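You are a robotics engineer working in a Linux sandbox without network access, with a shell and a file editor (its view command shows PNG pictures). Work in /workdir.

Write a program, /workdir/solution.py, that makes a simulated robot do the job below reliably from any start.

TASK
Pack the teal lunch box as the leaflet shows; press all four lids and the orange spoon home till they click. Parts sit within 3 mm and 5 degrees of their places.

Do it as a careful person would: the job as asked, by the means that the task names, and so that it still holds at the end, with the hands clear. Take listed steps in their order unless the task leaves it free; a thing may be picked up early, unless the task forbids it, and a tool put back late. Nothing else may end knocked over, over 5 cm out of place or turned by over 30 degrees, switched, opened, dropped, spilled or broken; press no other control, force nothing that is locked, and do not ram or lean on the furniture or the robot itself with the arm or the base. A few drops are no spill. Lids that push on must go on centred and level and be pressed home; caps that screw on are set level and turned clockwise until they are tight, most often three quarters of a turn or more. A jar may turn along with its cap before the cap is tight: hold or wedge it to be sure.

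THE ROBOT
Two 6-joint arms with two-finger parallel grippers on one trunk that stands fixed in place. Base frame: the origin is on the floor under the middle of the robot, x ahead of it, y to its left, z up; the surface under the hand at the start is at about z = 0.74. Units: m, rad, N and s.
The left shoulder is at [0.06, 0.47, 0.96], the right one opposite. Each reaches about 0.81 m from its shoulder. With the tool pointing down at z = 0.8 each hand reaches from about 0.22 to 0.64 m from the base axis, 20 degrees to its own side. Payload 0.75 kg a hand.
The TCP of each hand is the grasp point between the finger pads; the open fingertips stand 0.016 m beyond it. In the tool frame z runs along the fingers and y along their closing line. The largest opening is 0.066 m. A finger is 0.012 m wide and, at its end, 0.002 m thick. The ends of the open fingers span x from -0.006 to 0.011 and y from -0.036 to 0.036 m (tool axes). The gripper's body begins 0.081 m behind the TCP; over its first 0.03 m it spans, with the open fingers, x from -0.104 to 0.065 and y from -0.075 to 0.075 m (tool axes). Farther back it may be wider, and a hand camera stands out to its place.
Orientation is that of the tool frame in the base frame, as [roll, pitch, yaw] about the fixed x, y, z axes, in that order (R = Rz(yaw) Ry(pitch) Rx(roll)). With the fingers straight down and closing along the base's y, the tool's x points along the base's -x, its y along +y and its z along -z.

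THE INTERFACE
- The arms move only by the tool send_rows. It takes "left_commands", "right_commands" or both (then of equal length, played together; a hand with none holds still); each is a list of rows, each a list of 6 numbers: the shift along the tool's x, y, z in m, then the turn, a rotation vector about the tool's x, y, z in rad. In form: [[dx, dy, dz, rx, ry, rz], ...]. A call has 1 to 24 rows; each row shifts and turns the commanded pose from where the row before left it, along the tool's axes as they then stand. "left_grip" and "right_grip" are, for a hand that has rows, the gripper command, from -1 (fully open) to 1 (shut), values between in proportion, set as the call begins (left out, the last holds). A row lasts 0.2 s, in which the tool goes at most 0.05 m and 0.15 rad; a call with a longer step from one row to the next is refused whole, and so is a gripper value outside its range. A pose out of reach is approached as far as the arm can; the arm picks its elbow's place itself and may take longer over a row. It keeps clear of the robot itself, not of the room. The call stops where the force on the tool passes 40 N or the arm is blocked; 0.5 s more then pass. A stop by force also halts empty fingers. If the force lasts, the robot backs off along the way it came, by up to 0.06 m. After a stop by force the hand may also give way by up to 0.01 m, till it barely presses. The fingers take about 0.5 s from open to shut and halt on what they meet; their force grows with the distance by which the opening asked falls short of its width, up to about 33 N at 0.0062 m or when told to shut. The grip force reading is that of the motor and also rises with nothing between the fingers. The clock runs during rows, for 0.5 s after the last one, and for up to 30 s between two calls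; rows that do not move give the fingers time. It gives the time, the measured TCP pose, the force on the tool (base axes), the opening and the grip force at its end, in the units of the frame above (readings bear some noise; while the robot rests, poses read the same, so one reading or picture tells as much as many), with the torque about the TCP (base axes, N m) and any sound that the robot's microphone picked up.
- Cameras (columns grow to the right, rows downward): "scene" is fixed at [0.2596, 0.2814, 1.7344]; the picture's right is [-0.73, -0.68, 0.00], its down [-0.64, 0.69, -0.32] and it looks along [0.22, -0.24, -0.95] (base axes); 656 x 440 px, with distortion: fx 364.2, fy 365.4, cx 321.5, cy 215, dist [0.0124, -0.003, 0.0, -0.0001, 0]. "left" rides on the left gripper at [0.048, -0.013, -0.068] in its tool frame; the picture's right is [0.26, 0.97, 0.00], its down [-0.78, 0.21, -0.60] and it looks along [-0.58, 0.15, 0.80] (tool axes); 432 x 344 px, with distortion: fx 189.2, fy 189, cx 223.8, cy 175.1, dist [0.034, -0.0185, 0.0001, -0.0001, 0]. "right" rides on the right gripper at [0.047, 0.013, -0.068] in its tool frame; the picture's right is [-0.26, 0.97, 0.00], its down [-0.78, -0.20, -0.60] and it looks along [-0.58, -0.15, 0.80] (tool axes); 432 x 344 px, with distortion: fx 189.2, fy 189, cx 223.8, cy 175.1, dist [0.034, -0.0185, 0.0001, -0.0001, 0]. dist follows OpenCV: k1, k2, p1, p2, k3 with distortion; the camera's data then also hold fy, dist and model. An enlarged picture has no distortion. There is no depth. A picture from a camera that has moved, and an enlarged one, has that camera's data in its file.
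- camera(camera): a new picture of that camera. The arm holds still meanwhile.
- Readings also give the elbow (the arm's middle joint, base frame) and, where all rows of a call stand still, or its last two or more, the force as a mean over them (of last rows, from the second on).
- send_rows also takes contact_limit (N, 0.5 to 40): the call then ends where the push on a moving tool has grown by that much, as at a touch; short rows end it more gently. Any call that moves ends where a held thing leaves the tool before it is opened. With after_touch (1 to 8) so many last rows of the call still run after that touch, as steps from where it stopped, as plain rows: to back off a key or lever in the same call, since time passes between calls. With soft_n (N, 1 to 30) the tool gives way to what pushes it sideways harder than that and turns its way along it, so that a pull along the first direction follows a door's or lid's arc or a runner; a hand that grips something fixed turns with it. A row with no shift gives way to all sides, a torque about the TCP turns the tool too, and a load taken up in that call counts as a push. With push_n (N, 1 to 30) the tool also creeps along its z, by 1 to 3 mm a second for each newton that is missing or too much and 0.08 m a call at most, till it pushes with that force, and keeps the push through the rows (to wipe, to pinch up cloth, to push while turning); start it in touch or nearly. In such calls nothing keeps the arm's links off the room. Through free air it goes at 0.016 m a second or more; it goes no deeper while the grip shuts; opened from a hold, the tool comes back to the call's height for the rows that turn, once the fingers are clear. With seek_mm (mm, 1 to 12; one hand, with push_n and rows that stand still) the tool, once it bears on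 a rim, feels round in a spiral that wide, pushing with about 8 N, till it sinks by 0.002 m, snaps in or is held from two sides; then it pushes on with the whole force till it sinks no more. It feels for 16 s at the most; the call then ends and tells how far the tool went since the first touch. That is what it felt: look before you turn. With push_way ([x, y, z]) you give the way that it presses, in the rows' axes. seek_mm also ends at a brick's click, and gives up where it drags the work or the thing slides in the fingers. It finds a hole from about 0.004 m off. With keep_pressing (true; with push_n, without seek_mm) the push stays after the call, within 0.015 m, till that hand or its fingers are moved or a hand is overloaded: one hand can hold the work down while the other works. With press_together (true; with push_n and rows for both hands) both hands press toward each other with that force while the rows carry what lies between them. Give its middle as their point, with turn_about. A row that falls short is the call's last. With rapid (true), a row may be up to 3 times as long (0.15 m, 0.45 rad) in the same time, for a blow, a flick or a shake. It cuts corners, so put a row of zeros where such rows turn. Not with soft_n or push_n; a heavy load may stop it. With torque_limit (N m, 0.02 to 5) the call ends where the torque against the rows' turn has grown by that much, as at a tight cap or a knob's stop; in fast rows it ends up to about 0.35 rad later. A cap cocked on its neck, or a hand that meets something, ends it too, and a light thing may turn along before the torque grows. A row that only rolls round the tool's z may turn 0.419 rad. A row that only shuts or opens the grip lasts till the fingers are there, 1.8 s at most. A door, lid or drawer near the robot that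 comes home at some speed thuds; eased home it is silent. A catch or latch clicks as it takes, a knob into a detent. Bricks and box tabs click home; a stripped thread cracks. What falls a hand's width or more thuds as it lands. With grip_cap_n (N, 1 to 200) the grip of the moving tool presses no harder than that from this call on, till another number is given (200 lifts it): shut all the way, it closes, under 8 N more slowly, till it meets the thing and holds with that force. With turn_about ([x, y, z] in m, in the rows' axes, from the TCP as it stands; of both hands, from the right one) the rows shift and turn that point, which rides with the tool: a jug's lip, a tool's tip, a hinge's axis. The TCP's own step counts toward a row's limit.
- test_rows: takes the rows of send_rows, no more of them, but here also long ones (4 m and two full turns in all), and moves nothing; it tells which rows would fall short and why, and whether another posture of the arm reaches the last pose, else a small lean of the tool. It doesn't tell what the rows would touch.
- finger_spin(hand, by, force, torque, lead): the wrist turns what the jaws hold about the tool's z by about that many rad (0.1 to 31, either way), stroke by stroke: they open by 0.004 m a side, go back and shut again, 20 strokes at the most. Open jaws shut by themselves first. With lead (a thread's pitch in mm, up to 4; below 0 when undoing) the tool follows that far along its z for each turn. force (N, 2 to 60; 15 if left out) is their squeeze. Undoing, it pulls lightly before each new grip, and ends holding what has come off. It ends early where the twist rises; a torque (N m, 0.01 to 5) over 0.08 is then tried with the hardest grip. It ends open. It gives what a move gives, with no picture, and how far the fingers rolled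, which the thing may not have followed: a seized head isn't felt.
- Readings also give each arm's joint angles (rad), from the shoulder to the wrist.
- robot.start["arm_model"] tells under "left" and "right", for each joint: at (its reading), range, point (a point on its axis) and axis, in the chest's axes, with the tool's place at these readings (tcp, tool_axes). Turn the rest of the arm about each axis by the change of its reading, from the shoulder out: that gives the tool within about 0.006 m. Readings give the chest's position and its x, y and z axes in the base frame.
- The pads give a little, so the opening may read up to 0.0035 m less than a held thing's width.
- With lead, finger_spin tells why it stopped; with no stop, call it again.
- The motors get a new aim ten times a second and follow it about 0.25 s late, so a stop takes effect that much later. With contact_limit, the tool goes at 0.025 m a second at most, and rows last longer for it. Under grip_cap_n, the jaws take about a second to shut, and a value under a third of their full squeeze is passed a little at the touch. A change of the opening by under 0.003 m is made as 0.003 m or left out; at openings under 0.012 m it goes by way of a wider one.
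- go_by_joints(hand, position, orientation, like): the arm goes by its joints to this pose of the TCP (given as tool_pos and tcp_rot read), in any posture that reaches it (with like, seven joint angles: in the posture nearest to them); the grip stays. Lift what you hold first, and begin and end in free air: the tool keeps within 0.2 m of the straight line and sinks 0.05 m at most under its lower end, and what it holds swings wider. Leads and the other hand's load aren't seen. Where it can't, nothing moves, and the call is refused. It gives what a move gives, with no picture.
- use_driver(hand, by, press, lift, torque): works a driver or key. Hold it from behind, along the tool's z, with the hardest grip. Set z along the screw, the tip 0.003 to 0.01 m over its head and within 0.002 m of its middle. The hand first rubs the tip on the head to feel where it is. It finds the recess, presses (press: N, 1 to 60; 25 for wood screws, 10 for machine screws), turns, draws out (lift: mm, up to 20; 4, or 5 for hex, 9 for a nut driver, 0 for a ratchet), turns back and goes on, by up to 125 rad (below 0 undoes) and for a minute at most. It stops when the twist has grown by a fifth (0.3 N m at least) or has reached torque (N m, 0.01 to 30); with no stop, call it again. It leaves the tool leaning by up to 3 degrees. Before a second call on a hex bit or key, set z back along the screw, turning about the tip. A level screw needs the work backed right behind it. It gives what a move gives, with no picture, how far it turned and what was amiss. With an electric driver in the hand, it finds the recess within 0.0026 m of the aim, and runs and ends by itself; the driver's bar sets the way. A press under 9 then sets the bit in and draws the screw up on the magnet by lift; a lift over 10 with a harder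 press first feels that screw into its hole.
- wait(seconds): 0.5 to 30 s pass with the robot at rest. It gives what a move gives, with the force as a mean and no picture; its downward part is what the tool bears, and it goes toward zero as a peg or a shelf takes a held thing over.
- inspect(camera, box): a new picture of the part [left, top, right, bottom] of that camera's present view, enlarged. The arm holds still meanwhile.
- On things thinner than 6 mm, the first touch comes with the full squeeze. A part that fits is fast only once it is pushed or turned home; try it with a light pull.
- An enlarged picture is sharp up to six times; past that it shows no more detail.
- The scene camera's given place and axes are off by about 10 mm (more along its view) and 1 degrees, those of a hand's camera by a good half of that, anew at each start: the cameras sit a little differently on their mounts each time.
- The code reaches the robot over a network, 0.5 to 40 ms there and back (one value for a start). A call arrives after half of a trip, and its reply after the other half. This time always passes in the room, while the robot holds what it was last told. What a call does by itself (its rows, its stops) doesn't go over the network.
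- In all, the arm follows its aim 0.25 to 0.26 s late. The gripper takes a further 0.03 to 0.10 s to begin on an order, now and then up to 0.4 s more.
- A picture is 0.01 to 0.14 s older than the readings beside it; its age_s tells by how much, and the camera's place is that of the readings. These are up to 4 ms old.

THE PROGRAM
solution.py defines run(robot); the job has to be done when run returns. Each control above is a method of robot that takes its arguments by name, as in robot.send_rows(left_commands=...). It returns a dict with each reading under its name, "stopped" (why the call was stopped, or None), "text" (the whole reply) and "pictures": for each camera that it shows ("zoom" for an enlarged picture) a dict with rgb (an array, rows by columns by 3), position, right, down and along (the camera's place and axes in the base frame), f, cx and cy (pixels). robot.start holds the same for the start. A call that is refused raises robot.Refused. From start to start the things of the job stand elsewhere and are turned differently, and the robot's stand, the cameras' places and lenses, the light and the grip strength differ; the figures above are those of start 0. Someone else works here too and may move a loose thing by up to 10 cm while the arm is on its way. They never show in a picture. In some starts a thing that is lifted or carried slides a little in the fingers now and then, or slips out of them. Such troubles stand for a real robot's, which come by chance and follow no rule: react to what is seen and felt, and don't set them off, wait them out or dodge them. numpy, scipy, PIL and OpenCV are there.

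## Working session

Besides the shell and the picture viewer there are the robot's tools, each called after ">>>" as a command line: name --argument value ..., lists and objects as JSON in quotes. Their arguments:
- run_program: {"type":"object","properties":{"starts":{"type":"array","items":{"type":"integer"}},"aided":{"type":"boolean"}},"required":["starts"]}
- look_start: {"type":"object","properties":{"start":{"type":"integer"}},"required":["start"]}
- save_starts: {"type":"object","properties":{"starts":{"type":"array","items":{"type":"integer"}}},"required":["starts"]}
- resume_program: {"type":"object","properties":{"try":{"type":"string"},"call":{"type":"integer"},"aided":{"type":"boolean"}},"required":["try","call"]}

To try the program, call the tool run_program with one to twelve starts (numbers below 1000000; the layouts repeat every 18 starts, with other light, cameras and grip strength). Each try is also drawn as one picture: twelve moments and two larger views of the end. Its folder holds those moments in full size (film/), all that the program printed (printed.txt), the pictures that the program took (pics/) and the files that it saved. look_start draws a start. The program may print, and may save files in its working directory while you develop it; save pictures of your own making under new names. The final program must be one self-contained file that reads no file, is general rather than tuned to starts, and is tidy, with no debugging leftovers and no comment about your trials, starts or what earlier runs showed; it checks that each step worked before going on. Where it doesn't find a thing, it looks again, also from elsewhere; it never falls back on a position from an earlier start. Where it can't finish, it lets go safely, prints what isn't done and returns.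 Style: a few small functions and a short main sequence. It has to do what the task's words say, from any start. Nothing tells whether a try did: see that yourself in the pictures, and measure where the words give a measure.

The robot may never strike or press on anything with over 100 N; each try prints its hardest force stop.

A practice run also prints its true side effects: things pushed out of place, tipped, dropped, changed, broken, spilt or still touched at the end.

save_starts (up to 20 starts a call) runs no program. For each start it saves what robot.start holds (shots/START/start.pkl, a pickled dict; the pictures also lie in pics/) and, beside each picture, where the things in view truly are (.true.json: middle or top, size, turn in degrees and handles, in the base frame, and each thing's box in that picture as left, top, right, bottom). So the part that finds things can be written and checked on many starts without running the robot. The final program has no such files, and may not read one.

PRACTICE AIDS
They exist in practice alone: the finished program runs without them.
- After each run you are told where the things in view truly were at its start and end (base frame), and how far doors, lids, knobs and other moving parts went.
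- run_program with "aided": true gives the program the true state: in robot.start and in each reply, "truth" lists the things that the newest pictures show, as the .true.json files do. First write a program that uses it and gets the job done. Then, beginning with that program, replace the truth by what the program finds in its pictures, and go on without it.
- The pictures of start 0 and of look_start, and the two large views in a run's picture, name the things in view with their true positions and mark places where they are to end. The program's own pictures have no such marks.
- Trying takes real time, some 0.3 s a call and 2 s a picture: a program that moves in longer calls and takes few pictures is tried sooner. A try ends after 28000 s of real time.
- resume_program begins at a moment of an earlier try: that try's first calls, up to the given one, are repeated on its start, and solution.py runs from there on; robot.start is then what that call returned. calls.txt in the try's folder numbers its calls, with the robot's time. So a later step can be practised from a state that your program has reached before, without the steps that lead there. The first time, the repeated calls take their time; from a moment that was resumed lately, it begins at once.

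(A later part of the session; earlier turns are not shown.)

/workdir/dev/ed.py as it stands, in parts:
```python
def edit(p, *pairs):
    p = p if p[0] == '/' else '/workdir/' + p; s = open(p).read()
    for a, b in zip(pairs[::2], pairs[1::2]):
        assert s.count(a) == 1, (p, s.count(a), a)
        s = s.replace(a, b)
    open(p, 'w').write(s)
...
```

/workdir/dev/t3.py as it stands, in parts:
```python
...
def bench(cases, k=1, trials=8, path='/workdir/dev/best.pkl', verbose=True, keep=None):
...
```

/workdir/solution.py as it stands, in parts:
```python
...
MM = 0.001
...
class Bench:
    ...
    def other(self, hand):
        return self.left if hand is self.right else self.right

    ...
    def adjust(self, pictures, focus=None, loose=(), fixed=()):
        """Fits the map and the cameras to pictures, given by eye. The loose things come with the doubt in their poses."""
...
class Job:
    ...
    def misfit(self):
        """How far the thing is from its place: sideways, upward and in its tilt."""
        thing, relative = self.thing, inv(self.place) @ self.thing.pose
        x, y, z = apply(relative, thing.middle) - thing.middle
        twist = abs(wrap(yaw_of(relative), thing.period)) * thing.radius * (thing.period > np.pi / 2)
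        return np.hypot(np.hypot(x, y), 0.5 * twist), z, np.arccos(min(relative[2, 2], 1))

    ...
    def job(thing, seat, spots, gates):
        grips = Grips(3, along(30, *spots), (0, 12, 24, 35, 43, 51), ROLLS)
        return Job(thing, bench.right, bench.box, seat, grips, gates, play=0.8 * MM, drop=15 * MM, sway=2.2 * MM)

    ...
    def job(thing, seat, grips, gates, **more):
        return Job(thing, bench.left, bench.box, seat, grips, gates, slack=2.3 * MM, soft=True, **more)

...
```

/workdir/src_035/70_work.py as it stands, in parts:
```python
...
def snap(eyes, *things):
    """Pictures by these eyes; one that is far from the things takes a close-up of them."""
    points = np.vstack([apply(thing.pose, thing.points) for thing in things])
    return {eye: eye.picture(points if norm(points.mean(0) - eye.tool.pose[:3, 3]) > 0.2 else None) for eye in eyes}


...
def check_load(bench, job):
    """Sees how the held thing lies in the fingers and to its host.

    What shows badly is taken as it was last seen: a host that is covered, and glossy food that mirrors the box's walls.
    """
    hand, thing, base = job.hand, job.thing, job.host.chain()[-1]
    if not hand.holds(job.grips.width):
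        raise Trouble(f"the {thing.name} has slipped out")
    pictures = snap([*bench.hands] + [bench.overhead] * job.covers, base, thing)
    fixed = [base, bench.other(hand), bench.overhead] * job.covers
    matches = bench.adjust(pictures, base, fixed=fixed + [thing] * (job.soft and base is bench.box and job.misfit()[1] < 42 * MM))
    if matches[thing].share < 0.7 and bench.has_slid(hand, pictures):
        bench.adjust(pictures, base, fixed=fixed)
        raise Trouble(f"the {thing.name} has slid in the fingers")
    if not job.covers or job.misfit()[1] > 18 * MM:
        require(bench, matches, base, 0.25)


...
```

>>> run_program --starts '[88,73,79,75,80,76,78,81,83,84,86,87]' --aided true

```text
start 88: the program ran to its end; ended at 953 s after 557 calls; force stops 0; side effects: lunch roll1 is still touched; picture: runs/035_start88/film.png
truly, at the start (base frame, m): teal lunch box middle [0.475, 0.145, 0.769], turned -90.0 degrees; long divider middle [0.522, -0.129, 0.767], turned -91.0 degrees; short divider middle [0.58, -0.07, 0.767], turned -91.0 degrees; short divider middle [0.577, -0.19, 0.767], turned -91.0 degrees; green guacamole pot middle [0.594, 0.323, 0.764], turned 1.0 degrees; red salsa pot middle [0.591, 0.475, 0.764], turned 1.0 degrees; yellow queso pot middle [0.592, 0.399, 0.764], turned 1.0 degrees; foil burrito middle [0.422, 0.441, 0.762], turned -89.0 degrees; foil burrito middle [0.347, 0.44, 0.762], turned -89.0 degrees; blue ice pack middle [0.339, 0.327, 0.766], turned 1.0 degrees; mandarin middle [0.426, 0.328, 0.762], turned 1.0 degrees; green pot lid middle [0.508, 0.398, 0.749], turned 1.0 degrees; red pot lid middle [0.51, 0.322, 0.749], turned 1.0 degrees; yellow pot lid middle [0.507, 0.474, 0.749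], turned 1.0 degrees; lunch box lid middle [0.359, -0.125, 0.757], turned -91.0 degrees; orange spoon middle [0.478, -0.128, 0.749], turned -91.0 degrees
truly, at the end (base frame, m): teal lunch box middle [0.371, 0.15, 0.769], turned -75.0 degrees; long divider middle [0.382, 0.153, 0.767], turned -75.0 degrees; short divider middle [0.35, 0.105, 0.767], turned -165.0 degrees; short divider middle [0.341, 0.136, 0.767], turned -165.0 degrees; green guacamole pot middle [0.397, 0.228, 0.764], turned 44.0 degrees; red salsa pot middle [0.414, 0.162, 0.764], turned -70.0 degrees; yellow queso pot middle [0.433, 0.096, 0.764], turned 5.0 degrees; foil burrito middle [0.421, 0.442, 0.762], turned -89.0 degrees; foil burrito middle [0.306, 0.191, 0.848], turned -75.0 degrees; blue ice pack middle [0.339, 0.327, 0.766], turned 1.0 degrees; mandarin middle [0.426, 0.329, 0.762], turned 1.0 degrees; green pot lid middle [0.397, 0.228, 0.782], turned -15.0 degrees; red pot lid middle [0.414, 0.162, 0.782], turned 44.0 degrees; yellow pot lid middle [0.433, 0.096, 0.782], turned -58.0 degrees; lunch box lid middle [0.361, -0.124, 0.757], turned -91.0 degrees; orange spoon middle [0.487, -0.076, 0.749], turned -90.0 degrees

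start 73: the program ran to its end; ended at 738 s after 461 calls; force stops 0; side effects: lunch roll1 is still touched; picture: runs/035_start73/film.png
truly, at the start (base frame, m): teal lunch box middle [0.48, -0.001, 0.769], turned -92.0 degrees; long divider middle [0.503, -0.289, 0.767], turned -87.0 degrees; short divider middle [0.556, -0.225, 0.767], turned -87.0 degrees; short divider middle [0.564, -0.345, 0.767], turned -87.0 degrees; green guacamole pot middle [0.577, 0.184, 0.764], turned 0.0 degrees; red salsa pot middle [0.564, 0.325, 0.764], turned 89.0 degrees; yellow queso pot middle [0.577, 0.26, 0.764], turned 0.0 degrees; foil burrito middle [0.407, 0.304, 0.762], turned -90.0 degrees; foil burrito middle [0.332, 0.303, 0.762], turned -90.0 degrees; blue ice pack middle [0.322, 0.19, 0.766], turned 0.0 degrees; mandarin middle [0.409, 0.191, 0.762], turned 0.0 degrees; green pot lid middle [0.493, 0.259, 0.749], turned 0.0 degrees; red pot lid middle [0.493, 0.183, 0.749], turned 0.0 degrees; yellow pot lid middle [0.492, 0.335, 0.749], turned 0.0 degrees; lunch box lid middle [0.34, -0.298, 0.757], turned -87.0 degrees; orange spoon middle [0.459, -0.292, 0.749], turned -87.0 degrees
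truly, at the end (base frame, m): teal lunch box middle [0.336, 0.016, 0.769], turned -95.0 degrees; long divider middle [0.347, 0.015, 0.767], turned -95.0 degrees; short divider middle [0.302, -0.02, 0.767], turned 175.0 degrees; short divider middle [0.303, 0.013, 0.767], turned 175.0 degrees; green guacamole pot middle [0.386, 0.084, 0.764], turned 40.0 degrees; red salsa pot middle [0.382, 0.013, 0.764], turned 83.0 degrees; yellow queso pot middle [0.377, -0.057, 0.764], turned 12.0 degrees; foil burrito middle [0.406, 0.304, 0.762], turned -90.0 degrees; foil burrito middle [0.287, 0.075, 0.846], turned -94.0 degrees; blue ice pack middle [0.322, 0.19, 0.766], turned 0.0 degrees; mandarin middle [0.409, 0.191, 0.762], turned 0.0 degrees; green pot lid middle [0.386, 0.083, 0.783], turned -4.0 degrees; red pot lid middle [0.382, 0.013, 0.782], turned 15.0 degrees; yellow pot lid middle [0.377, -0.057, 0.782], turned 41.0 degrees; lunch box lid middle [0.34, -0.298, 0.757], turned -87.0 degrees; orange spoon middle [0.459, -0.292, 0.749], turned -87.0 degrees

start 79: the program ran to its end; ended at 894 s after 525 calls; force stops 0; side effects: lunch roll1 is still touched; picture: runs/035_start79/film.png
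truly, at the start (base frame, m): teal lunch box middle [0.47, -0.015, 0.769], turned 19.0 degrees; long divider middle [0.524, -0.283, 0.767], turned -87.0 degrees; short divider middle [0.578, -0.221, 0.767], turned -87.0 degrees; short divider middle [0.583, -0.341, 0.767], turned -87.0 degrees; green guacamole pot middle [0.573, 0.176, 0.764], turned 5.0 degrees; red salsa pot middle [0.561, 0.328, 0.764], turned 5.0 degrees; yellow queso pot middle [0.567, 0.252, 0.764], turned 5.0 degrees; foil burrito middle [0.394, 0.283, 0.762], turned -85.0 degrees; foil burrito middle [0.319, 0.277, 0.762], turned -85.0 degrees; blue ice pack middle [0.308, 0.171, 0.766], turned -32.0 degrees; mandarin middle [0.405, 0.171, 0.762], turned 5.0 degrees; green pot lid middle [0.484, 0.245, 0.749], turned 5.0 degrees; red pot lid middle [0.49, 0.169, 0.749], turned 5.0 degrees; yellow pot lid middle [0.478, 0.321, 0.749], turned 5.0 degrees; lunch box lid middle [0.361, -0.291, 0.757], turned -87.0 degrees; orange spoon middle [0.48, -0.286, 0.749], turned -87.0 degrees
truly, at the end (base frame, m): teal lunch box middle [0.373, 0.037, 0.769], turned 7.0 degrees; long divider middle [0.372, 0.048, 0.767], turned 7.0 degrees; short divider middle [0.414, 0.009, 0.767], turned -83.0 degrees; short divider middle [0.383, 0.005, 0.767], turned -83.0 degrees; green guacamole pot middle [0.299, 0.073, 0.764], turned -62.0 degrees; red salsa pot middle [0.369, 0.082, 0.764], turned 12.0 degrees; yellow queso pot middle [0.437, 0.091, 0.764], turned -45.0 degrees; foil burrito middle [0.394, 0.283, 0.762], turned -85.0 degrees; foil burrito middle [0.326, -0.021, 0.841], turned -171.0 degrees; blue ice pack middle [0.308, 0.171, 0.766], turned -32.0 degrees; mandarin middle [0.405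, 0.171, 0.762], turned 5.0 degrees; green pot lid middle [0.299, 0.073, 0.782], turned -19.0 degrees; red pot lid middle [0.369, 0.082, 0.782], turned 39.0 degrees; yellow pot lid middle [0.437, 0.091, 0.782], turned 10.0 degrees; lunch box lid middle [0.362, -0.291, 0.757], turned -87.0 degrees; orange spoon middle [0.481, -0.285, 0.749], turned -87.0 degrees

start 75: the program ran to its end; ended at 908 s after 521 calls; force stops 0; side effects: lunch roll1 is still touched; picture: runs/035_start75/film.png
truly, at the start (base frame, m): teal lunch box middle [0.532, 0.136, 0.769], turned -93.0 degrees; long divider middle [0.57, -0.142, 0.767], turned -87.0 degrees; short divider middle [0.624, -0.079, 0.767], turned -87.0 degrees; short divider middle [0.63, -0.199, 0.767], turned -87.0 degrees; green guacamole pot middle [0.624, 0.324, 0.764], turned -1.0 degrees; red salsa pot middle [0.626, 0.475, 0.764], turned -1.0 degrees; yellow queso pot middle [0.625, 0.4, 0.764], turned -1.0 degrees; foil burrito middle [0.455, 0.447, 0.762], turned -91.0 degrees; foil burrito middle [0.38, 0.448, 0.762], turned -91.0 degrees; blue ice pack middle [0.36, 0.32, 0.766], turned -150.0 degrees; mandarin middle [0.456, 0.334, 0.762], turned -1.0 degrees; green pot lid middle [0.541, 0.401, 0.749], turned -1.0 degrees; red pot lid middle [0.54, 0.325, 0.749], turned -1.0 degrees; yellow pot lid middle [0.542, 0.477, 0.749], turned -1.0 degrees; lunch box lid middle [0.408, -0.15, 0.757], turned -87.0 degrees; orange spoon middle [0.526, -0.144, 0.749], turned -87.0 degrees
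truly, at the end (base frame, m): teal lunch box middle [0.396, 0.118, 0.769], turned -79.0 degrees; long divider middle [0.407, 0.12, 0.767], turned -79.0 degrees; short divider middle [0.372, 0.074, 0.767], turned -168.0 degrees; short divider middle [0.366, 0.106, 0.767], turned -168.0 degrees; green guacamole pot middle [0.426, 0.194, 0.764], turned 43.0 degrees; red salsa pot middle [0.439, 0.126, 0.764], turned -1.0 degrees; yellow queso pot middle [0.454, 0.057, 0.764], turned -20.0 degrees; foil burrito middle [0.455, 0.447, 0.762], turned -91.0 degrees; foil burrito middle [0.324, 0.156, 0.847], turned -80.0 degrees; blue ice pack middle [0.36, 0.32, 0.766], turned -150.0 degrees; mandarin middle [0.456, 0.334, 0.762], turned -1.0 degrees; green pot lid middle [0.426, 0.194, 0.782], turned -5.0 degrees; red pot lid middle [0.439, 0.126, 0.782], turned 46.0 degrees; yellow pot lid middle [0.454, 0.057, 0.782], turned 32.0 degrees; lunch box lid middle [0.404, -0.151, 0.757], turned -87.0 degrees; orange spoon middle [0.523, -0.146, 0.749], turned -87.0 degrees

start 80: the program ran to its end; ended at 789 s after 478 calls; force stops 0; side effects: lunch roll1 is still touched; picture: runs/035_start80/film.png
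truly, at the start (base frame, m): teal lunch box middle [0.531, 0.094, 0.769], turned -101.0 degrees; long divider middle [0.551, -0.193, 0.767], turned -92.0 degrees; short divider middle [0.61, -0.135, 0.767], turned -92.0 degrees; short divider middle [0.606, -0.255, 0.767], turned -92.0 degrees; green guacamole pot middle [0.629, 0.271, 0.764], turned -72.0 degrees; red salsa pot middle [0.611, 0.432, 0.764], turned 0.0 degrees; yellow queso pot middle [0.611, 0.356, 0.764], turned 0.0 degrees; foil burrito middle [0.439, 0.416, 0.762], turned 98.0 degrees; foil burrito middle [0.352, 0.363, 0.762], turned -135.0 degrees; blue ice pack middle [0.357, 0.287, 0.766], turned 0.0 degrees; mandarin middle [0.444, 0.288, 0.762], turned 0.0 degrees; green pot lid middle [0.527, 0.356, 0.749], turned 0.0 degrees; red pot lid middle [0.528, 0.28, 0.749], turned 0.0 degrees; yellow pot lid middle [0.527, 0.432, 0.749], turned 0.0 degrees; lunch box lid middle [0.388, -0.187, 0.757], turned -92.0 degrees; orange spoon middle [0.507, -0.191, 0.749], turned -92.0 degrees
truly, at the end (base frame, m): teal lunch box middle [0.38, 0.076, 0.769], turned -86.0 degrees; long divider middle [0.39, 0.077, 0.767], turned -86.0 degrees; short divider middle [0.35, 0.036, 0.767], turned -176.0 degrees; short divider middle [0.348, 0.068, 0.767], turned -176.0 degrees; green guacamole pot middle [0.419, 0.149, 0.764], turned -38.0 degrees; red salsa pot middle [0.425, 0.079, 0.764], turned -11.0 degrees; yellow queso pot middle [0.429, 0.008, 0.764], turned -6.0 degrees; foil burrito middle [0.439, 0.416, 0.762], turned 98.0 degrees; foil burrito middle [0.321, 0.126, 0.844], turned 94.0 degrees; blue ice pack middle [0.357, 0.287, 0.766], turned 0.0 degrees; mandarin middle [0.444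, 0.287, 0.762], turned 0.0 degrees; green pot lid middle [0.419, 0.149, 0.783], turned -12.0 degrees; red pot lid middle [0.425, 0.079, 0.782], turned 24.0 degrees; yellow pot lid middle [0.429, 0.008, 0.782], turned 37.0 degrees; lunch box lid middle [0.389, -0.187, 0.757], turned -92.0 degrees; orange spoon middle [0.508, -0.191, 0.749], turned -92.0 degrees

start 76: the program ran to its end; ended at 890 s after 531 calls; force stops 0; side effects: lunch roll1 is still touched; picture: runs/035_start76/film.png
truly, at the start (base frame, m): teal lunch box middle [0.501, 0.148, 0.769], turned -34.0 degrees; long divider middle [0.498, -0.137, 0.767], turned -89.0 degrees; short divider middle [0.553, -0.076, 0.767], turned -89.0 degrees; short divider middle [0.556, -0.196, 0.767], turned -89.0 degrees; green guacamole pot middle [0.587, 0.34, 0.764], turned -4.0 degrees; red salsa pot middle [0.588, 0.488, 0.764], turned 21.0 degrees; yellow queso pot middle [0.57, 0.41, 0.764], turned 0.0 degrees; foil burrito middle [0.4, 0.455, 0.762], turned -90.0 degrees; foil burrito middle [0.325, 0.455, 0.762], turned -90.0 degrees; blue ice pack middle [0.315, 0.342, 0.766], turned 0.0 degrees; mandarin middle [0.402, 0.342, 0.762], turned 0.0 degrees; green pot lid middle [0.486, 0.41, 0.749], turned 0.0 degrees; red pot lid middle [0.486, 0.334, 0.749], turned 0.0 degrees; yellow pot lid middle [0.486, 0.486, 0.749], turned 0.0 degrees; lunch box lid middle [0.335, -0.141, 0.757], turned -89.0 degrees; orange spoon middle [0.454, -0.139, 0.749], turned -89.0 degrees
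truly, at the end (base frame, m): teal lunch box middle [0.355, 0.128, 0.769], turned -75.0 degrees; long divider middle [0.365, 0.131, 0.767], turned -75.0 degrees; short divider middle [0.334, 0.083, 0.767], turned -165.0 degrees; short divider middle [0.325, 0.114, 0.767], turned -165.0 degrees; green guacamole pot middle [0.38, 0.208, 0.764], turned 56.0 degrees; red salsa pot middle [0.398, 0.139, 0.764], turned 25.0 degrees; yellow queso pot middle [0.417, 0.073, 0.764], turned -1.0 degrees; foil burrito middle [0.4, 0.455, 0.762], turned -90.0 degrees; foil burrito middle [0.288, 0.171, 0.843], turned -75.0 degrees; blue ice pack middle [0.315, 0.342, 0.766], turned 0.0 degrees; mandarin middle [0.402, 0.342, 0.762], turned 0.0 degrees; green pot lid middle [0.38, 0.208, 0.782], turned 0.0 degrees; red pot lid middle [0.398, 0.139, 0.782], turned -1.0 degrees; yellow pot lid middle [0.417, 0.073, 0.782], turned -61.0 degrees; lunch box lid middle [0.335, -0.141, 0.757], turned -89.0 degrees; orange spoon middle [0.454, -0.138, 0.749], turned -89.0 degrees

start 78: the program ran to its end; ended at 945 s after 564 calls; force stops 0; side effects: lunch roll1 is still touched; picture: runs/035_start78/film.png
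truly, at the start (base frame, m): teal lunch box middle [0.475, -0.005, 0.769], turned -90.0 degrees; long divider middle [0.52, -0.29, 0.767], turned -94.0 degrees; short divider middle [0.581, -0.234, 0.767], turned -94.0 degrees; short divider middle [0.573, -0.354, 0.767], turned -94.0 degrees; green guacamole pot middle [0.587, 0.172, 0.764], turned -136.0 degrees; red salsa pot middle [0.57, 0.336, 0.764], turned 0.0 degrees; yellow queso pot middle [0.57, 0.26, 0.764], turned 0.0 degrees; foil burrito middle [0.4, 0.305, 0.762], turned -90.0 degrees; foil burrito middle [0.302, 0.302, 0.762], turned -114.0 degrees; blue ice pack middle [0.315, 0.192, 0.766], turned 0.0 degrees; mandarin middle [0.402, 0.192, 0.762], turned 0.0 degrees; green pot lid middle [0.486, 0.26, 0.749], turned 0.0 degrees; red pot lid middle [0.486, 0.184, 0.749], turned 0.0 degrees; yellow pot lid middle [0.486, 0.336, 0.749], turned 0.0 degrees; lunch box lid middle [0.358, -0.278, 0.757], turned -94.0 degrees; orange spoon middle [0.476, -0.287, 0.749], turned -94.0 degrees
truly, at the end (base frame, m): teal lunch box middle [0.356, 0.025, 0.769], turned -92.0 degrees; long divider middle [0.367, 0.025, 0.767], turned -92.0 degrees; short divider middle [0.323, -0.012, 0.767], turned 178.0 degrees; short divider middle [0.324, 0.02, 0.767], turned 178.0 degrees; green guacamole pot middle [0.404, 0.093, 0.764], turned -90.0 degrees; red salsa pot middle [0.401, 0.023, 0.764], turned -7.0 degrees; yellow queso pot middle [0.399, -0.046, 0.764], turned -3.0 degrees; foil burrito middle [0.4, 0.305, 0.762], turned -90.0 degrees; foil burrito middle [0.298, 0.081, 0.845], turned -93.0 degrees; blue ice pack middle [0.315, 0.192, 0.766], turned 0.0 degrees; mandarin middle [0.402, 0.192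, 0.762], turned 0.0 degrees; green pot lid middle [0.404, 0.093, 0.782], turned 1.0 degrees; red pot lid middle [0.401, 0.023, 0.782], turned 11.0 degrees; yellow pot lid middle [0.399, -0.046, 0.782], turned 48.0 degrees; lunch box lid middle [0.359, -0.278, 0.757], turned -94.0 degrees; orange spoon middle [0.477, -0.287, 0.749], turned -94.0 degrees

start 81: the program ran to its end; ended at 830 s after 506 calls; force stops 0; side effects: lunch roll1 is still touched; picture: runs/035_start81/film.png
truly, at the start (base frame, m): teal lunch box middle [0.483, 0.003, 0.769], turned -92.0 degrees; long divider middle [0.52, -0.293, 0.767], turned -92.0 degrees; short divider middle [0.579, -0.235, 0.767], turned -92.0 degrees; short divider middle [0.575, -0.355, 0.767], turned -92.0 degrees; green guacamole pot middle [0.576, 0.175, 0.764], turned -1.0 degrees; red salsa pot middle [0.579, 0.327, 0.764], turned -1.0 degrees; yellow queso pot middle [0.578, 0.251, 0.764], turned -1.0 degrees; foil burrito middle [0.409, 0.3, 0.762], turned -91.0 degrees; foil burrito middle [0.316, 0.274, 0.762], turned -126.0 degrees; blue ice pack middle [0.322, 0.188, 0.766], turned -1.0 degrees; mandarin middle [0.409, 0.187, 0.762], turned -1.0 degrees; green pot lid middle [0.494, 0.253, 0.749], turned -1.0 degrees; red pot lid middle [0.492, 0.177, 0.749], turned -1.0 degrees; yellow pot lid middle [0.495, 0.329, 0.749], turned -1.0 degrees; lunch box lid middle [0.357, -0.288, 0.757], turned -92.0 degrees; orange spoon middle [0.476, -0.292, 0.749], turned -92.0 degrees
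truly, at the end (base frame, m): teal lunch box middle [0.327, 0.02, 0.769], turned -94.0 degrees; long divider middle [0.338, 0.019, 0.767], turned -94.0 degrees; short divider middle [0.292, -0.016, 0.767], turned 176.0 degrees; short divider middle [0.294, 0.017, 0.767], turned 176.0 degrees; green guacamole pot middle [0.377, 0.086, 0.764], turned 40.0 degrees; red salsa pot middle [0.371, 0.018, 0.764], turned -1.0 degrees; yellow queso pot middle [0.367, -0.053, 0.764], turned -3.0 degrees; foil burrito middle [0.408, 0.3, 0.762], turned -91.0 degrees; foil burrito middle [0.272, 0.081, 0.842], turned -94.0 degrees; blue ice pack middle [0.322, 0.188, 0.766], turned -1.0 degrees; mandarin middle [0.409, 0.187, 0.762], turned -1.0 degrees; green pot lid middle [0.377, 0.086, 0.782], turned -16.0 degrees; red pot lid middle [0.371, 0.018, 0.782], turned 25.0 degrees; yellow pot lid middle [0.367, -0.053, 0.782], turned 40.0 degrees; lunch box lid middle [0.358, -0.287, 0.757], turned -92.0 degrees; orange spoon middle [0.477, -0.292, 0.749], turned -92.0 degrees

start 83: the program ran to its end; ended at 825 s after 484 calls; force stops 0; side effects: lunch roll1 is still touched; picture: runs/035_start83/film.png
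truly, at the start (base frame, m): teal lunch box middle [0.475, 0.015, 0.769], turned -3.0 degrees; long divider middle [0.504, -0.286, 0.767], turned -92.0 degrees; short divider middle [0.562, -0.228, 0.767], turned -92.0 degrees; short divider middle [0.558, -0.348, 0.767], turned -92.0 degrees; green guacamole pot middle [0.57, 0.184, 0.764], turned 0.0 degrees; red salsa pot middle [0.569, 0.345, 0.764], turned 122.0 degrees; yellow queso pot middle [0.57, 0.26, 0.764], turned 0.0 degrees; foil burrito middle [0.4, 0.305, 0.762], turned -90.0 degrees; foil burrito middle [0.325, 0.305, 0.762], turned -90.0 degrees; blue ice pack middle [0.315, 0.192, 0.766], turned 0.0 degrees; mandarin middle [0.402, 0.192, 0.762], turned 0.0 degrees; green pot lid middle [0.486, 0.26, 0.749], turned 0.0 degrees; red pot lid middle [0.486, 0.184, 0.749], turned 0.0 degrees; yellow pot lid middle [0.486, 0.336, 0.749], turned 0.0 degrees; lunch box lid middle [0.341, -0.28, 0.757], turned -92.0 degrees; orange spoon middle [0.459, -0.285, 0.749], turned -92.0 degrees
truly, at the end (base frame, m): teal lunch box middle [0.361, 0.047, 0.769], turned -3.0 degrees; long divider middle [0.362, 0.058, 0.767], turned -3.0 degrees; short divider middle [0.397, 0.013, 0.767], turned -93.0 degrees; short divider middle [0.365, 0.015, 0.767], turned -93.0 degrees; green guacamole pot middle [0.295, 0.096, 0.764], turned -97.0 degrees; red salsa pot middle [0.363, 0.091, 0.764], turned 122.0 degrees; yellow queso pot middle [0.434, 0.088, 0.764], turned -60.0 degrees; foil burrito middle [0.399, 0.305, 0.762], turned -90.0 degrees; foil burrito middle [0.306, -0.003, 0.844], turned -2.0 degrees; blue ice pack middle [0.315, 0.192, 0.766], turned 0.0 degrees; mandarin middle [0.402, 0.192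, 0.762], turned 0.0 degrees; green pot lid middle [0.295, 0.096, 0.782], turned -46.0 degrees; red pot lid middle [0.363, 0.091, 0.782], turned 15.0 degrees; yellow pot lid middle [0.434, 0.088, 0.782], turned -5.0 degrees; lunch box lid middle [0.341, -0.28, 0.757], turned -92.0 degrees; orange spoon middle [0.46, -0.284, 0.749], turned -92.0 degrees

start 84: the program ran to its end; ended at 970 s after 550 calls; force stops 0; side effects: lunch roll1 is still touched; picture: runs/035_start84/film.png
truly, at the start (base frame, m): teal lunch box middle [0.475, 0.045, 0.769], turned -90.0 degrees; long divider middle [0.502, -0.233, 0.767], turned -87.0 degrees; short divider middle [0.555, -0.17, 0.767], turned -87.0 degrees; short divider middle [0.562, -0.29, 0.767], turned -87.0 degrees; green guacamole pot middle [0.576, 0.226, 0.764], turned 0.0 degrees; red salsa pot middle [0.577, 0.378, 0.764], turned 0.0 degrees; yellow queso pot middle [0.576, 0.302, 0.764], turned 0.0 degrees; foil burrito middle [0.425, 0.341, 0.762], turned -83.0 degrees; foil burrito middle [0.312, 0.321, 0.762], turned 120.0 degrees; blue ice pack middle [0.321, 0.236, 0.766], turned 0.0 degrees; mandarin middle [0.408, 0.235, 0.762], turned 0.0 degrees; green pot lid middle [0.492, 0.303, 0.749], turned 0.0 degrees; red pot lid middle [0.492, 0.227, 0.749], turned 0.0 degrees; yellow pot lid middle [0.493, 0.379, 0.749], turned 0.0 degrees; lunch box lid middle [0.339, -0.243, 0.757], turned -87.0 degrees; orange spoon middle [0.458, -0.236, 0.749], turned -87.0 degrees
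truly, at the end (base frame, m): teal lunch box middle [0.313, 0.024, 0.769], turned -88.0 degrees; long divider middle [0.324, 0.024, 0.767], turned -88.0 degrees; short divider middle [0.282, -0.015, 0.767], turned -178.0 degrees; short divider middle [0.28, 0.017, 0.767], turned -178.0 degrees; green guacamole pot middle [0.356, 0.095, 0.764], turned 46.0 degrees; red salsa pot middle [0.359, 0.025, 0.764], turned -12.0 degrees; yellow queso pot middle [0.36, -0.044, 0.764], turned 31.0 degrees; foil burrito middle [0.425, 0.341, 0.762], turned -83.0 degrees; foil burrito middle [0.253, 0.08, 0.843], turned 92.0 degrees; blue ice pack middle [0.321, 0.236, 0.766], turned 0.0 degrees; mandarin middle [0.408, 0.235, 0.762], turned 0.0 degrees; green pot lid middle [0.356, 0.095, 0.782], turned -13.0 degrees; red pot lid middle [0.359, 0.025, 0.782], turned 62.0 degrees; yellow pot lid middle [0.36, -0.044, 0.782], turned 52.0 degrees; lunch box lid middle [0.341, -0.242, 0.757], turned -86.0 degrees; orange spoon middle [0.46, -0.235, 0.749], turned -86.0 degrees

start 86: the program ran to its end; ended at 842 s after 490 calls; force stops 0; side effects: lunch roll1 is still touched; picture: runs/035_start86/film.png
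truly, at the start (base frame, m): teal lunch box middle [0.486, -0.003, 0.769], turned 170.0 degrees; long divider middle [0.519, -0.284, 0.767], turned -89.0 degrees; short divider middle [0.574, -0.223, 0.767], turned -89.0 degrees; short divider middle [0.577, -0.343, 0.767], turned -89.0 degrees; green guacamole pot middle [0.565, 0.173, 0.764], turned 3.0 degrees; red salsa pot middle [0.581, 0.336, 0.764], turned 0.0 degrees; yellow queso pot middle [0.581, 0.26, 0.764], turned 0.0 degrees; foil burrito middle [0.411, 0.305, 0.762], turned -90.0 degrees; foil burrito middle [0.336, 0.305, 0.762], turned -90.0 degrees; blue ice pack middle [0.326, 0.192, 0.766], turned 0.0 degrees; mandarin middle [0.413, 0.192, 0.762], turned 0.0 degrees; green pot lid middle [0.497, 0.26, 0.749], turned 0.0 degrees; red pot lid middle [0.497, 0.184, 0.749], turned 0.0 degrees; yellow pot lid middle [0.497, 0.336, 0.749], turned 0.0 degrees; lunch box lid middle [0.356, -0.288, 0.757], turned -89.0 degrees; orange spoon middle [0.475, -0.285, 0.749], turned -89.0 degrees
truly, at the end (base frame, m): teal lunch box middle [0.365, -0.001, 0.769], turned 179.0 degrees; long divider middle [0.365, -0.012, 0.767], turned 179.0 degrees; short divider middle [0.328, 0.031, 0.767], turned -90.0 degrees; short divider middle [0.36, 0.03, 0.767], turned -90.0 degrees; green guacamole pot middle [0.435, -0.048, 0.764], turned -39.0 degrees; red salsa pot middle [0.365, -0.047, 0.764], turned -60.0 degrees; yellow queso pot middle [0.295, -0.046, 0.764], turned -88.0 degrees; foil burrito middle [0.411, 0.305, 0.762], turned -90.0 degrees; foil burrito middle [0.422, 0.055, 0.848], turned 0.0 degrees; blue ice pack middle [0.326, 0.192, 0.766], turned 0.0 degrees; mandarin middle [0.413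, 0.192, 0.762], turned 0.0 degrees; green pot lid middle [0.435, -0.048, 0.783], turned 20.0 degrees; red pot lid middle [0.365, -0.047, 0.782], turned 34.0 degrees; yellow pot lid middle [0.295, -0.046, 0.782], turned -32.0 degrees; lunch box lid middle [0.358, -0.288, 0.757], turned -89.0 degrees; orange spoon middle [0.477, -0.285, 0.749], turned -89.0 degrees

start 87: the program ran to its end; ended at 940 s after 563 calls; force stops 0; side effects: lunch roll1 is still touched; picture: runs/035_start87/film.png
truly, at the start (base frame, m): teal lunch box middle [0.492, -0.014, 0.769], turned 169.0 degrees; long divider middle [0.511, -0.294, 0.767], turned -96.0 degrees; short divider middle [0.574, -0.241, 0.767], turned -96.0 degrees; short divider middle [0.561, -0.36, 0.767], turned -96.0 degrees; green guacamole pot middle [0.563, 0.171, 0.764], turned 2.0 degrees; red salsa pot middle [0.57, 0.328, 0.764], turned 169.0 degrees; yellow queso pot middle [0.56, 0.247, 0.764], turned 2.0 degrees; foil burrito middle [0.381, 0.265, 0.762], turned 145.0 degrees; foil burrito middle [0.279, 0.266, 0.762], turned 85.0 degrees; blue ice pack middle [0.307, 0.17, 0.766], turned 2.0 degrees; mandarin middle [0.394, 0.173, 0.762], turned 2.0 degrees; green pot lid middle [0.476, 0.244, 0.749], turned 2.0 degrees; red pot lid middle [0.479, 0.168, 0.749], turned 2.0 degrees; yellow pot lid middle [0.473, 0.32, 0.749], turned 2.0 degrees; lunch box lid middle [0.349, -0.277, 0.757], turned -96.0 degrees; orange spoon middle [0.467, -0.29, 0.749], turned -96.0 degrees
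truly, at the end (base frame, m): teal lunch box middle [0.41, 0.013, 0.769], turned -166.0 degrees; long divider middle [0.413, 0.002, 0.767], turned -166.0 degrees; short divider middle [0.365, 0.036, 0.767], turned -76.0 degrees; short divider middle [0.396, 0.042, 0.767], turned -76.0 degrees; green guacamole pot middle [0.489, -0.015, 0.764], turned -32.0 degrees; red salsa pot middle [0.421, -0.031, 0.764], turned 96.0 degrees; yellow queso pot middle [0.353, -0.048, 0.764], turned -83.0 degrees; foil burrito middle [0.382, 0.265, 0.762], turned 145.0 degrees; foil burrito middle [0.453, 0.083, 0.838], turned -168.0 degrees; blue ice pack middle [0.307, 0.17, 0.766], turned 2.0 degrees; mandarin middle [0.394, 0.173, 0.762], turned 2.0 degrees; green pot lid middle [0.489, -0.015, 0.782], turned 51.0 degrees; red pot lid middle [0.421, -0.031, 0.782], turned 35.0 degrees; yellow pot lid middle [0.353, -0.048, 0.782], turned -29.0 degrees; lunch box lid middle [0.349, -0.277, 0.757], turned -96.0 degrees; orange spoon middle [0.467, -0.29, 0.749], turned -96.0 degrees
```

```bash
cd /workdir; tail -12 runs/035_start88/log.txt | cut -c1-220; ./tr 035; ./judge 035 | cut -c1-250
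```

```text
    ~~~~~~~^^^^^^^^^^^^
  File "solution.py", line 2019, in f2
    r = f(*a, **k)
  File "solution.py", line 1665, in deliver
    check_load(bench, job)
    ~~~~~~~~~~^^^^^^^^^^^^
  File "solution.py", line 1609, in check_load
    matches = bench.adjust(pictures, base, fixed=fixed + [thing] * (job.soft and base is bench.box and job.misfit()[1] < 42 * MM))
                                                         ~~~~~~~~^~~~~~~~~~~~~~~~~~~~~~~~~~~~~~~~~~~~~~~~~~~~~~~~~~~~~~~~~~~~~~~~
TypeError: can't multiply sequence by non-int of type 'numpy.bool'

[558 953 1453] cpu 143.60429245
== 035_start73 [462 738 1130] [462 738 1130] Traceback (most recent call last):|; 
== 035_start75 [522 908 1409] [522 908 1409] Traceback (most recent call last):|; 
== 035_start76 [532 890 1380] 383 red pot lid|is not where it was; [532 890 1380] Traceback (most recent call last):|; 
== 035_start78 [565 945 1397] 186 green guacamole pot|is not where it was; 250 red salsa pot|the held thing left the to; 522 foil burrito|lay against something, and has to be laid flat first; [565 945 1397] Traceback (most recent call last):|; 
== 035_start79 [526 894 1385] 81 long divider|did not go down on to its seat; 151 short divider|did not go down on to its seat; [526 894 1385] Traceback (most recent call last):|; 
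== 035_start80 [479 789 1206] [479 789 1206] Traceback (most recent call last):|; 
== 035_start81 [507 830 1282] 463 foil burrito|lay against something, and has to be laid flat first; [507 830 1282] Traceback (most recent call last):|; 
== 035_start83 [485 825 1296] [485 825 1296] Traceback (most recent call last):|; 
== 035_start84 [551 970 1500] 388 red pot lid|did not go down on to its seat; 513 foil burrito|lay against something, and has to be laid flat first; [551 970 1500] Traceback (most recent call last):|; 
== 035_start86 [491 842 1316] [491 842 1316] Traceback (most recent call last):|; 
== 035_start87 [564 940 1446] 84 long divider|did not go down on to its seat; 513 foil burrito|lay against something, and has to be laid flat first; [564 940 1446] Traceback (most recent call last):|; 
== 035_start88 [558 953 1453] [558 953 1453] Traceback (most recent call last):|; 
035_start73 BAD foil burrito0 [-1.3  0.3] z84 yaw1 t2; foil burrito1 [-239.6   55.5] z0 yaw4 t0; blue ice pack0 [-207.4 -132.1] z0 yaw2 t0; mandarin0 [-264.6  -45.2] z0 yaw0 t0; lunch box lid0 [ 301.7 -129.5] z-49 yaw5 t0; orange spoon0 [271.1  39.2]
035_start75 BAD foil burrito0 [ 2.2 -9.1] z85 yaw-1 t2; foil burrito1 [-256.8  135. ] z0 yaw-13 t2; blue ice pack0 [-196.7 -148.9] z0 yaw33 t0; mandarin0 [-269.   -53.8] z0 yaw0 t0; lunch box lid0 [ 292.1 -108.9] z-49 yaw6 t0; orange spoon0 [259.4  5
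035_start76 BAD foil burrito0 [-5.7  0.7] z81 yaw0 t2; foil burrito1 [-202.2  208.8] z0 yaw-56 t2; blue ice pack0 [-284.7   89.3] z0 yaw-56 t0; mandarin0 [-265.8  138. ] z0 yaw0 t0; lunch box lid0 [  24.  -332.4] z-49 yaw-55 t0; orange spoon0 [ 101. 
035_start78 BAD foil burrito0 [-0.7 -5.6] z83 yaw-1 t3; foil burrito1 [-232.8   33.8] z0 yaw2 t2; blue ice pack0 [-219.  -127.5] z0 yaw0 t0; mandarin0 [-272.2  -40.5] z0 yaw0 t0; lunch box lid0 [ 273. -117.] z-49 yaw-4 t0; orange spoon0 [261.5  51. ]
035_start79 BAD foil burrito0 [-0.5  2.5] z79 yaw2 t2; foil burrito1 [ 78.4 317.3] z0 yaw76 t2; blue ice pack0 [-114.6  261.1] z0 yaw39 t0; mandarin0 [-76.1 229.5] z0 yaw0 t0; lunch box lid0 [-192.9 -225.5] z-49 yaw-106 t0; orange spoon0 [ -99.3 -209
035_start80 BAD foil burrito0 [-0.8 -1.1] z82 yaw0 t12; foil burrito1 [-284.3   86.5] z0 yaw4 t2; blue ice pack0 [-178.3 -175.1] z0 yaw11 t0; mandarin0 [-249.   -89.9] z0 yaw0 t0; lunch box lid0 [303.1 -86.8] z-49 yaw9 t0; orange spoon0 [263.8  80.8]
035_start81 BAD foil burrito0 [-3.8 -4.8] z80 yaw0 t2; foil burrito1 [-232.3   69.9] z0 yaw2 t0; blue ice pack0 [-201.3 -134.9] z0 yaw1 t0; mandarin0 [-256.5  -47.9] z0 yaw0 t0; lunch box lid0 [ 295.2 -115.8] z-49 yaw0 t0; orange spoon0 [274.6  53.3]
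035_start83 BAD foil burrito0 [0.9 1.5] z82 yaw1 t3; foil burrito1 [-36.9 296.5] z0 yaw-87 t0; blue ice pack0 [-191.   200.9] z0 yaw-87 t0; mandarin0 [-157.4  205.4] z0 yaw0 t0; lunch box lid0 [-118.4 -301.6] z-49 yaw-89 t0; orange spoon0 [ -20.8 -25
035_start84 BAD foil burrito0 [-4.9 -3.7] z81 yaw0 t0; foil burrito1 [-259.   123.8] z0 yaw5 t0; blue ice pack0 [-213.  -121.5] z0 yaw0 t0; mandarin0 [-265.2  -34.5] z0 yaw0 t0; lunch box lid0 [ 288. -136.] z-49 yaw3 t0; orange spoon0 [260.5  33. ] z
035_start86 BAD foil burrito0 [-2.8 -2.7] z86 yaw1 t2; blue ice pack0 [ 169.4 -131.8] z0 yaw-80 t0; mandarin0 [  30.6 -146.9] z0 yaw0 t0; lunch box lid0 [ 78.5 303.2] z-49 yaw101 t0; orange spoon0 [-58.6 329.6] z-58 yaw101 t0  burr(-2.8,-2.7)=3.9 [fo
035_start87 BAD foil burrito0 [-5.5 -3.2] z76 yaw-2 t2; blue ice pack0 [ 194.7 -112.8] z0 yaw-77 t0; mandarin0 [  56.7 -132.4] z0 yaw0 t0; lunch box lid0 [ 90.2 285.5] z-49 yaw95 t0; orange spoon0 [-48.6 325.7] z-58 yaw95 t0  burr(-5.5,-3.2)=6.3 [foi
035_start88 BAD foil burrito0 [-3.2  2.1] z86 yaw0 t2; foil burrito1 [-243.7  105. ] z0 yaw-4 t0; blue ice pack0 [-204.  -103.5] z0 yaw1 t0; mandarin0 [-258.2  -16.5] z0 yaw0 t0; lunch box lid0 [ 270. -116.] z-49 yaw-1 t0; orange spoon0 [252.5  53. ]
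```

```bash
cd /workdir && ./p <<'EOF'
from ed import *
edit('/workdir/src/70_work.py',
'''    pictures = snap([*bench.hands] + [bench.overhead] * job.covers, base, thing)
    fixed = [base, bench.other(hand), bench.overhead] * job.covers
    matches = bench.adjust(pictures, base, fixed=fixed + [thing] * (job.soft and base is bench.box and job.misfit()[1] < 42 * MM))
''',
'''    pictures = snap([*bench.hands, bench.overhead] if job.covers else bench.hands, base, thing)
    fixed = [base, bench.other(hand), bench.overhead] if job.covers else []
    mirrors = [thing] if job.soft and base is bench.box and job.misfit()[1] < 42 * MM else []
    matches = bench.adjust(pictures, base, fixed=fixed + mirrors)
''')
EOF
grep -n '\] \* (' src/*.py; ./mk dev/none.py; python3 -m pyflakes solution.py 2>/dev/null | head
```

```text
src/20_shapes.py:26:        crossings = self.points[front, None] * (1 - share) + self.points[back] * share
src/30_vision.py:75:    normals = steps[side][:, ::-1] * (1, -1) / norm(steps[side], axis=1)[:, None]
src/30_vision.py:145:    profile = sum(cv2.remap(picture.rgb, (ray + aside * normals[:, None, ::-1] * (1, -1)).astype(np.float32), None,
src/40_arm.py:370:        self.send([self.solve(self.command)] * (3 if squeeze > 8 else 9), grip_cap_n=squeeze, **{self.side + "_grip": order})
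src/70_work.py:88:    thing.found, middle, yaw = False, thing.pose[:3, 3] * (1, 1, 0) + (0, 0, TABLE), yaw_of(thing.pose)
```

>>> run_program --starts '[88,73]' --aided true

```text
start 88: the program ran to its end; ended at 1532 s after 912 calls; force stops 0; side effects: none; picture: runs/036_start88/film.png
truly, at the start (base frame, m): teal lunch box middle [0.475, 0.145, 0.769], turned -90.0 degrees; long divider middle [0.522, -0.129, 0.767], turned -91.0 degrees; short divider middle [0.58, -0.07, 0.767], turned -91.0 degrees; short divider middle [0.577, -0.19, 0.767], turned -91.0 degrees; green guacamole pot middle [0.594, 0.323, 0.764], turned 1.0 degrees; red salsa pot middle [0.591, 0.475, 0.764], turned 1.0 degrees; yellow queso pot middle [0.592, 0.399, 0.764], turned 1.0 degrees; foil burrito middle [0.422, 0.441, 0.762], turned -89.0 degrees; foil burrito middle [0.347, 0.44, 0.762], turned -89.0 degrees; blue ice pack middle [0.339, 0.327, 0.766], turned 1.0 degrees; mandarin middle [0.426, 0.328, 0.762], turned 1.0 degrees; green pot lid middle [0.508, 0.398, 0.749], turned 1.0 degrees; red pot lid middle [0.51, 0.322, 0.749], turned 1.0 degrees; yellow pot lid middle [0.507, 0.474, 0.749], turned 1.0 degrees; lunch box lid middle [0.359, -0.125, 0.757], turned -91.0 degrees; orange spoon middle [0.478, -0.128, 0.749], turned -91.0 degrees
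truly, at the end (base frame, m): teal lunch box middle [0.349, 0.142, 0.769], turned -85.0 degrees; green guacamole pot middle [0.389, 0.215, 0.764], turned 40.0 degrees; red salsa pot middle [0.394, 0.146, 0.764], turned -80.0 degrees; yellow queso pot middle [0.399, 0.077, 0.764], turned -8.0 degrees; foil burrito middle [0.333, 0.193, 0.762], turned -86.0 degrees; foil burrito middle [0.289, 0.19, 0.762], turned -84.0 degrees; blue ice pack middle [0.319, 0.116, 0.766], turned 4.0 degrees; mandarin middle [0.323, 0.065, 0.762], turned -65.0 degrees; green pot lid middle [0.389, 0.215, 0.782], turned 42.0 degrees; red pot lid middle [0.394, 0.146, 0.782], turned 40.0 degrees; yellow pot lid middle [0.399, 0.077, 0.782], turned -69.0 degrees; lunch box lid middle [0.349, 0.142, 0.806], turned -85.0 degrees; orange spoon middle [0.301, 0.118, 0.807], turned -85.0 degrees; grey drying tray middle [0.446, -0.127, 0.749], turned -91.0 degrees; bamboo tray middle [0.463, 0.397, 0.745], turned -89.0 degrees

start 73: the program ran to its end; ended at 1188 s after 750 calls; force stops 0; side effects: none; picture: runs/036_start73/film.png
truly, at the start (base frame, m): teal lunch box middle [0.48, -0.001, 0.769], turned -92.0 degrees; long divider middle [0.503, -0.289, 0.767], turned -87.0 degrees; short divider middle [0.556, -0.225, 0.767], turned -87.0 degrees; short divider middle [0.564, -0.345, 0.767], turned -87.0 degrees; green guacamole pot middle [0.577, 0.184, 0.764], turned 0.0 degrees; red salsa pot middle [0.564, 0.325, 0.764], turned 89.0 degrees; yellow queso pot middle [0.577, 0.26, 0.764], turned 0.0 degrees; foil burrito middle [0.407, 0.304, 0.762], turned -90.0 degrees; foil burrito middle [0.332, 0.303, 0.762], turned -90.0 degrees; blue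 ice pack middle [0.322, 0.19, 0.766], turned 0.0 degrees; mandarin middle [0.409, 0.191, 0.762], turned 0.0 degrees; green pot lid middle [0.493, 0.259, 0.749], turned 0.0 degrees; red pot lid middle [0.493, 0.183, 0.749], turned 0.0 degrees; yellow pot lid middle [0.492, 0.335, 0.749], turned 0.0 degrees; lunch box lid middle [0.34, -0.298, 0.757], turned -87.0 degrees; orange spoon middle [0.459, -0.292, 0.749], turned -87.0 degrees
truly, at the end (base frame, m): teal lunch box middle [0.337, 0.016, 0.769], turned -94.0 degrees; green guacamole pot middle [0.387, 0.084, 0.764], turned 41.0 degrees; red salsa pot middle [0.382, 0.012, 0.764], turned 66.0 degrees; yellow queso pot middle [0.377, -0.055, 0.764], turned 11.0 degrees; foil burrito middle [0.329, 0.07, 0.762], turned -94.0 degrees; foil burrito middle [0.286, 0.073, 0.762], turned -94.0 degrees; blue ice pack middle [0.304, -0.004, 0.766], turned -3.0 degrees; mandarin middle [0.3, -0.057, 0.762], turned -91.0 degrees; green pot lid middle [0.387, 0.084, 0.782], turned 27.0 degrees; red pot lid middle [0.382, 0.012, 0.782], turned 16.0 degrees; yellow pot lid middle [0.377, -0.055, 0.782], turned 46.0 degrees; lunch box lid middle [0.337, 0.016, 0.806], turned -94.0 degrees; orange spoon middle [0.286, -0.001, 0.807], turned -94.0 degrees; grey drying tray middle [0.425, -0.293, 0.749], turned -87.0 degrees; bamboo tray middle [0.447, 0.259, 0.745], turned -90.0 degrees
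```

```bash
cd /workdir; ./tr 036; ./judge 036 | cut -c1-250; ./lg 036_start88 -q | grep -E "END|TROUBLE|choose_stand" | cut -c1-200
```

```text
== 036_start73 [751 1188 2018] 76 long divider|did not go down on to its seat; 386 red pot lid|has slid in the fingers; 692 orange spoon|is not where it was; 751 The lunch box is packed and closed.|; 
== 036_start88 [913 1532 2808] 207 green guacamole pot|the held thing left ; 573 foil burrito|does not sit right; 575 foil burrito|no grip reaches both the thing and its place; 607 blue ice pack|the held thing left the to; 850 orange spoon|did not go down on to its seat; 880 orange spoon|did not go down on to its seat; 913 The lunch box is packed and closed.|; 
036_start73 ok  burr(-0.1,-0.6)=0.6 burr(-0.1,-0.9)=1.0 pack(0.3,1.0)=1.0 mand(0.2,0.7)=0.7
036_start88 ok  burr(0.2,-1.3)=1.3 burr(1.0,-0.7)=1.2 pack(1.3,0.3)=1.3 mand(-0.8,-0.1)=0.8
32 choose_stand -> (array([479.4 , 151.9]), -90, ('left', '[75 -77.5 48] [0 0 0]', array([371.4 , 151.9]), -78)) cpu 2
57 choose_stand -> (array([365.6, 148.8]), -78, None) cpu 1.8
100 END long divider [1.8 0 0] done true [0.3 10.2 -2] yaw 0 tilt [0] map-true [-1.7 1.4 0.4]
100 choose_stand -> (array([364.7 , 148.4]), -78, None) cpu 1.9
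142 END short divider [1.3 0 0] done true [6.5 -32 -2] yaw -89 tilt [0, 0] map-true [0.7 -1 0.4]
142 choose_stand -> (array([364.8, 149.7]), -78, None) cpu 1.7
190 END short divider [2.2 0 0] done true [38 -32.6 -2] yaw -90 tilt [0, 0] map-true [1.4 1.7 0.4]
190 choose_stand -> (array([364.6, 150.3]), -78, None) cpu 1.3
207 TROUBLE green guacamole pot: the left arm fell short: stopped in row 5 (left hand): the held thing left the tool; the commanded pose is now the measured one
219 choose_stand -> (array([365.7, 151.3]), -78, None) cpu 1.4
254 END green guacamole pot [1.2 0 0] done true [-69.2 46.8 -5] yaw 124 tilt [0] map-true [0.1 -1 0.4]
254 choose_stand -> (array([365.1 , 152.2]), -78, None) cpu 1.3
295 END red salsa pot [0.9 0 0] done true [0.1 45.1 -5] yaw 5 tilt [0] map-true [-0.9 -0.7 0.4]
295 choose_stand -> (array([364.9, 151.8]), -78, None) cpu 1
333 END yellow queso pot [1.1 0 0] done true [67.8 44.9 -5] yaw 78 tilt [0] map-true [1.3 -0.5 0.4]
333 choose_stand -> (array([366.4, 150.4]), -78, None) cpu 1
374 END green pot lid [0.6 1.7 0.5] true [-70.1 45.6 14] yaw 127 tilt [0] map-true [1.2 0.2 0.6]
386 END green pot lid [0 0 0] done true [-70.1 45.6 13] yaw 127 tilt [0] map-true [0.9 -0.4 -0.1]
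386 choose_stand -> (array([365.9, 150.1]), -78, None) cpu 0.9
425 END red pot lid [1.4 2.3 0.4] true [0.3 44.9 14] yaw 126 tilt [0] map-true [0.2 0.6 1.2]
442 END red pot lid [0 0 0] done true [-0.6 45.1 13] yaw 126 tilt [0] map-true [-0.1 -0.4 -0.1]
442 choose_stand -> (array([365.9, 150.4]), -78, None) cpu 0.8
479 END yellow pot lid [1 2.4 0.4] true [68.8 44.7 14] yaw 17 tilt [0] map-true [0.3 0.3 1.3]
495 END yellow pot lid [0 0 0] done true [68.8 44.7 13] yaw 16 tilt [0] map-true [-0.6 0.8 -0.1]
495 choose_stand -> (array([366.1 , 150.9]), -78, None) cpu 0.7
539 END foil burrito [0.6 0 0] done true [-52.4 -54.3 -7] yaw 1 tilt [2, 2] map-true [-0.2 0.2 0.4]
539 choose_stand -> (array([366.1 , 150.6]), -78, None) cpu 0.6
573 END foil burrito [1.7 3.7 0.3] true [-52.3 -10.3 -7] yaw 0 tilt [2, 2] map-true [-2.5 0.1 4.1]
573 TROUBLE foil burrito: the foil burrito does not sit right
575 choose_stand -> (array([365.6, 151.2]), -78, None) cpu 0.6
575 TROUBLE foil burrito: no grip reaches both the thing and its place
593 END foil burrito [1.7 0 0] done true [-52.3 -10.3 -7] yaw 0 tilt [2, 2] map-true [0.6 0.3 0.4]
593 choose_stand -> (array([368.2 , 151.6]), -79, None) cpu 0.6
607 TROUBLE blue ice pack: the left arm fell short: stopped in row 9 (left hand): the held thing left the tool; the commanded pose is now the measured one
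619 choose_stand -> (array([367, 149.3]), -78, None) cpu 0.6
675 END blue ice pack [1 0 0] done true [23 -31.5 -3] yaw 89 tilt [0] map-true [-0.3 -0.4 0.9]
675 choose_stand -> (array([368, 151.5]), -79, None) cpu 0.5
737 END mandarin [0.6 0 0] done true [74.9 -32.3 -7] yaw 21 tilt [0] map-true [0.7 -0.6 0.9]
737 choose_stand -> (array([368.7, 151.8]), -78, ('left', '[75 -77.5 48] [0 0 0]', array([356.7, 143.8]), -90)) cpu 0.4
757 choose_stand -> (array([353.7, 150]), -86, None) cpu 0.4
815 END lunch box lid [0 0 0] done true [0 0 37] yaw 0 tilt [0] map-true [0 0 -0.4]
815 choose_stand -> (array([353.5, 148.4]), -86, None) cpu 0.3
850 TROUBLE orange spoon: the orange spoon did not go down on to its seat
880 TROUBLE orange spoon: the orange spoon did not go down on to its seat
910 END orange spoon [0 0 0] done true [19.7 -49.9 38] yaw 0 tilt [0] map-true [4 1.6 -1]
913 TROUBLE The lunch box is packed and closed.
```

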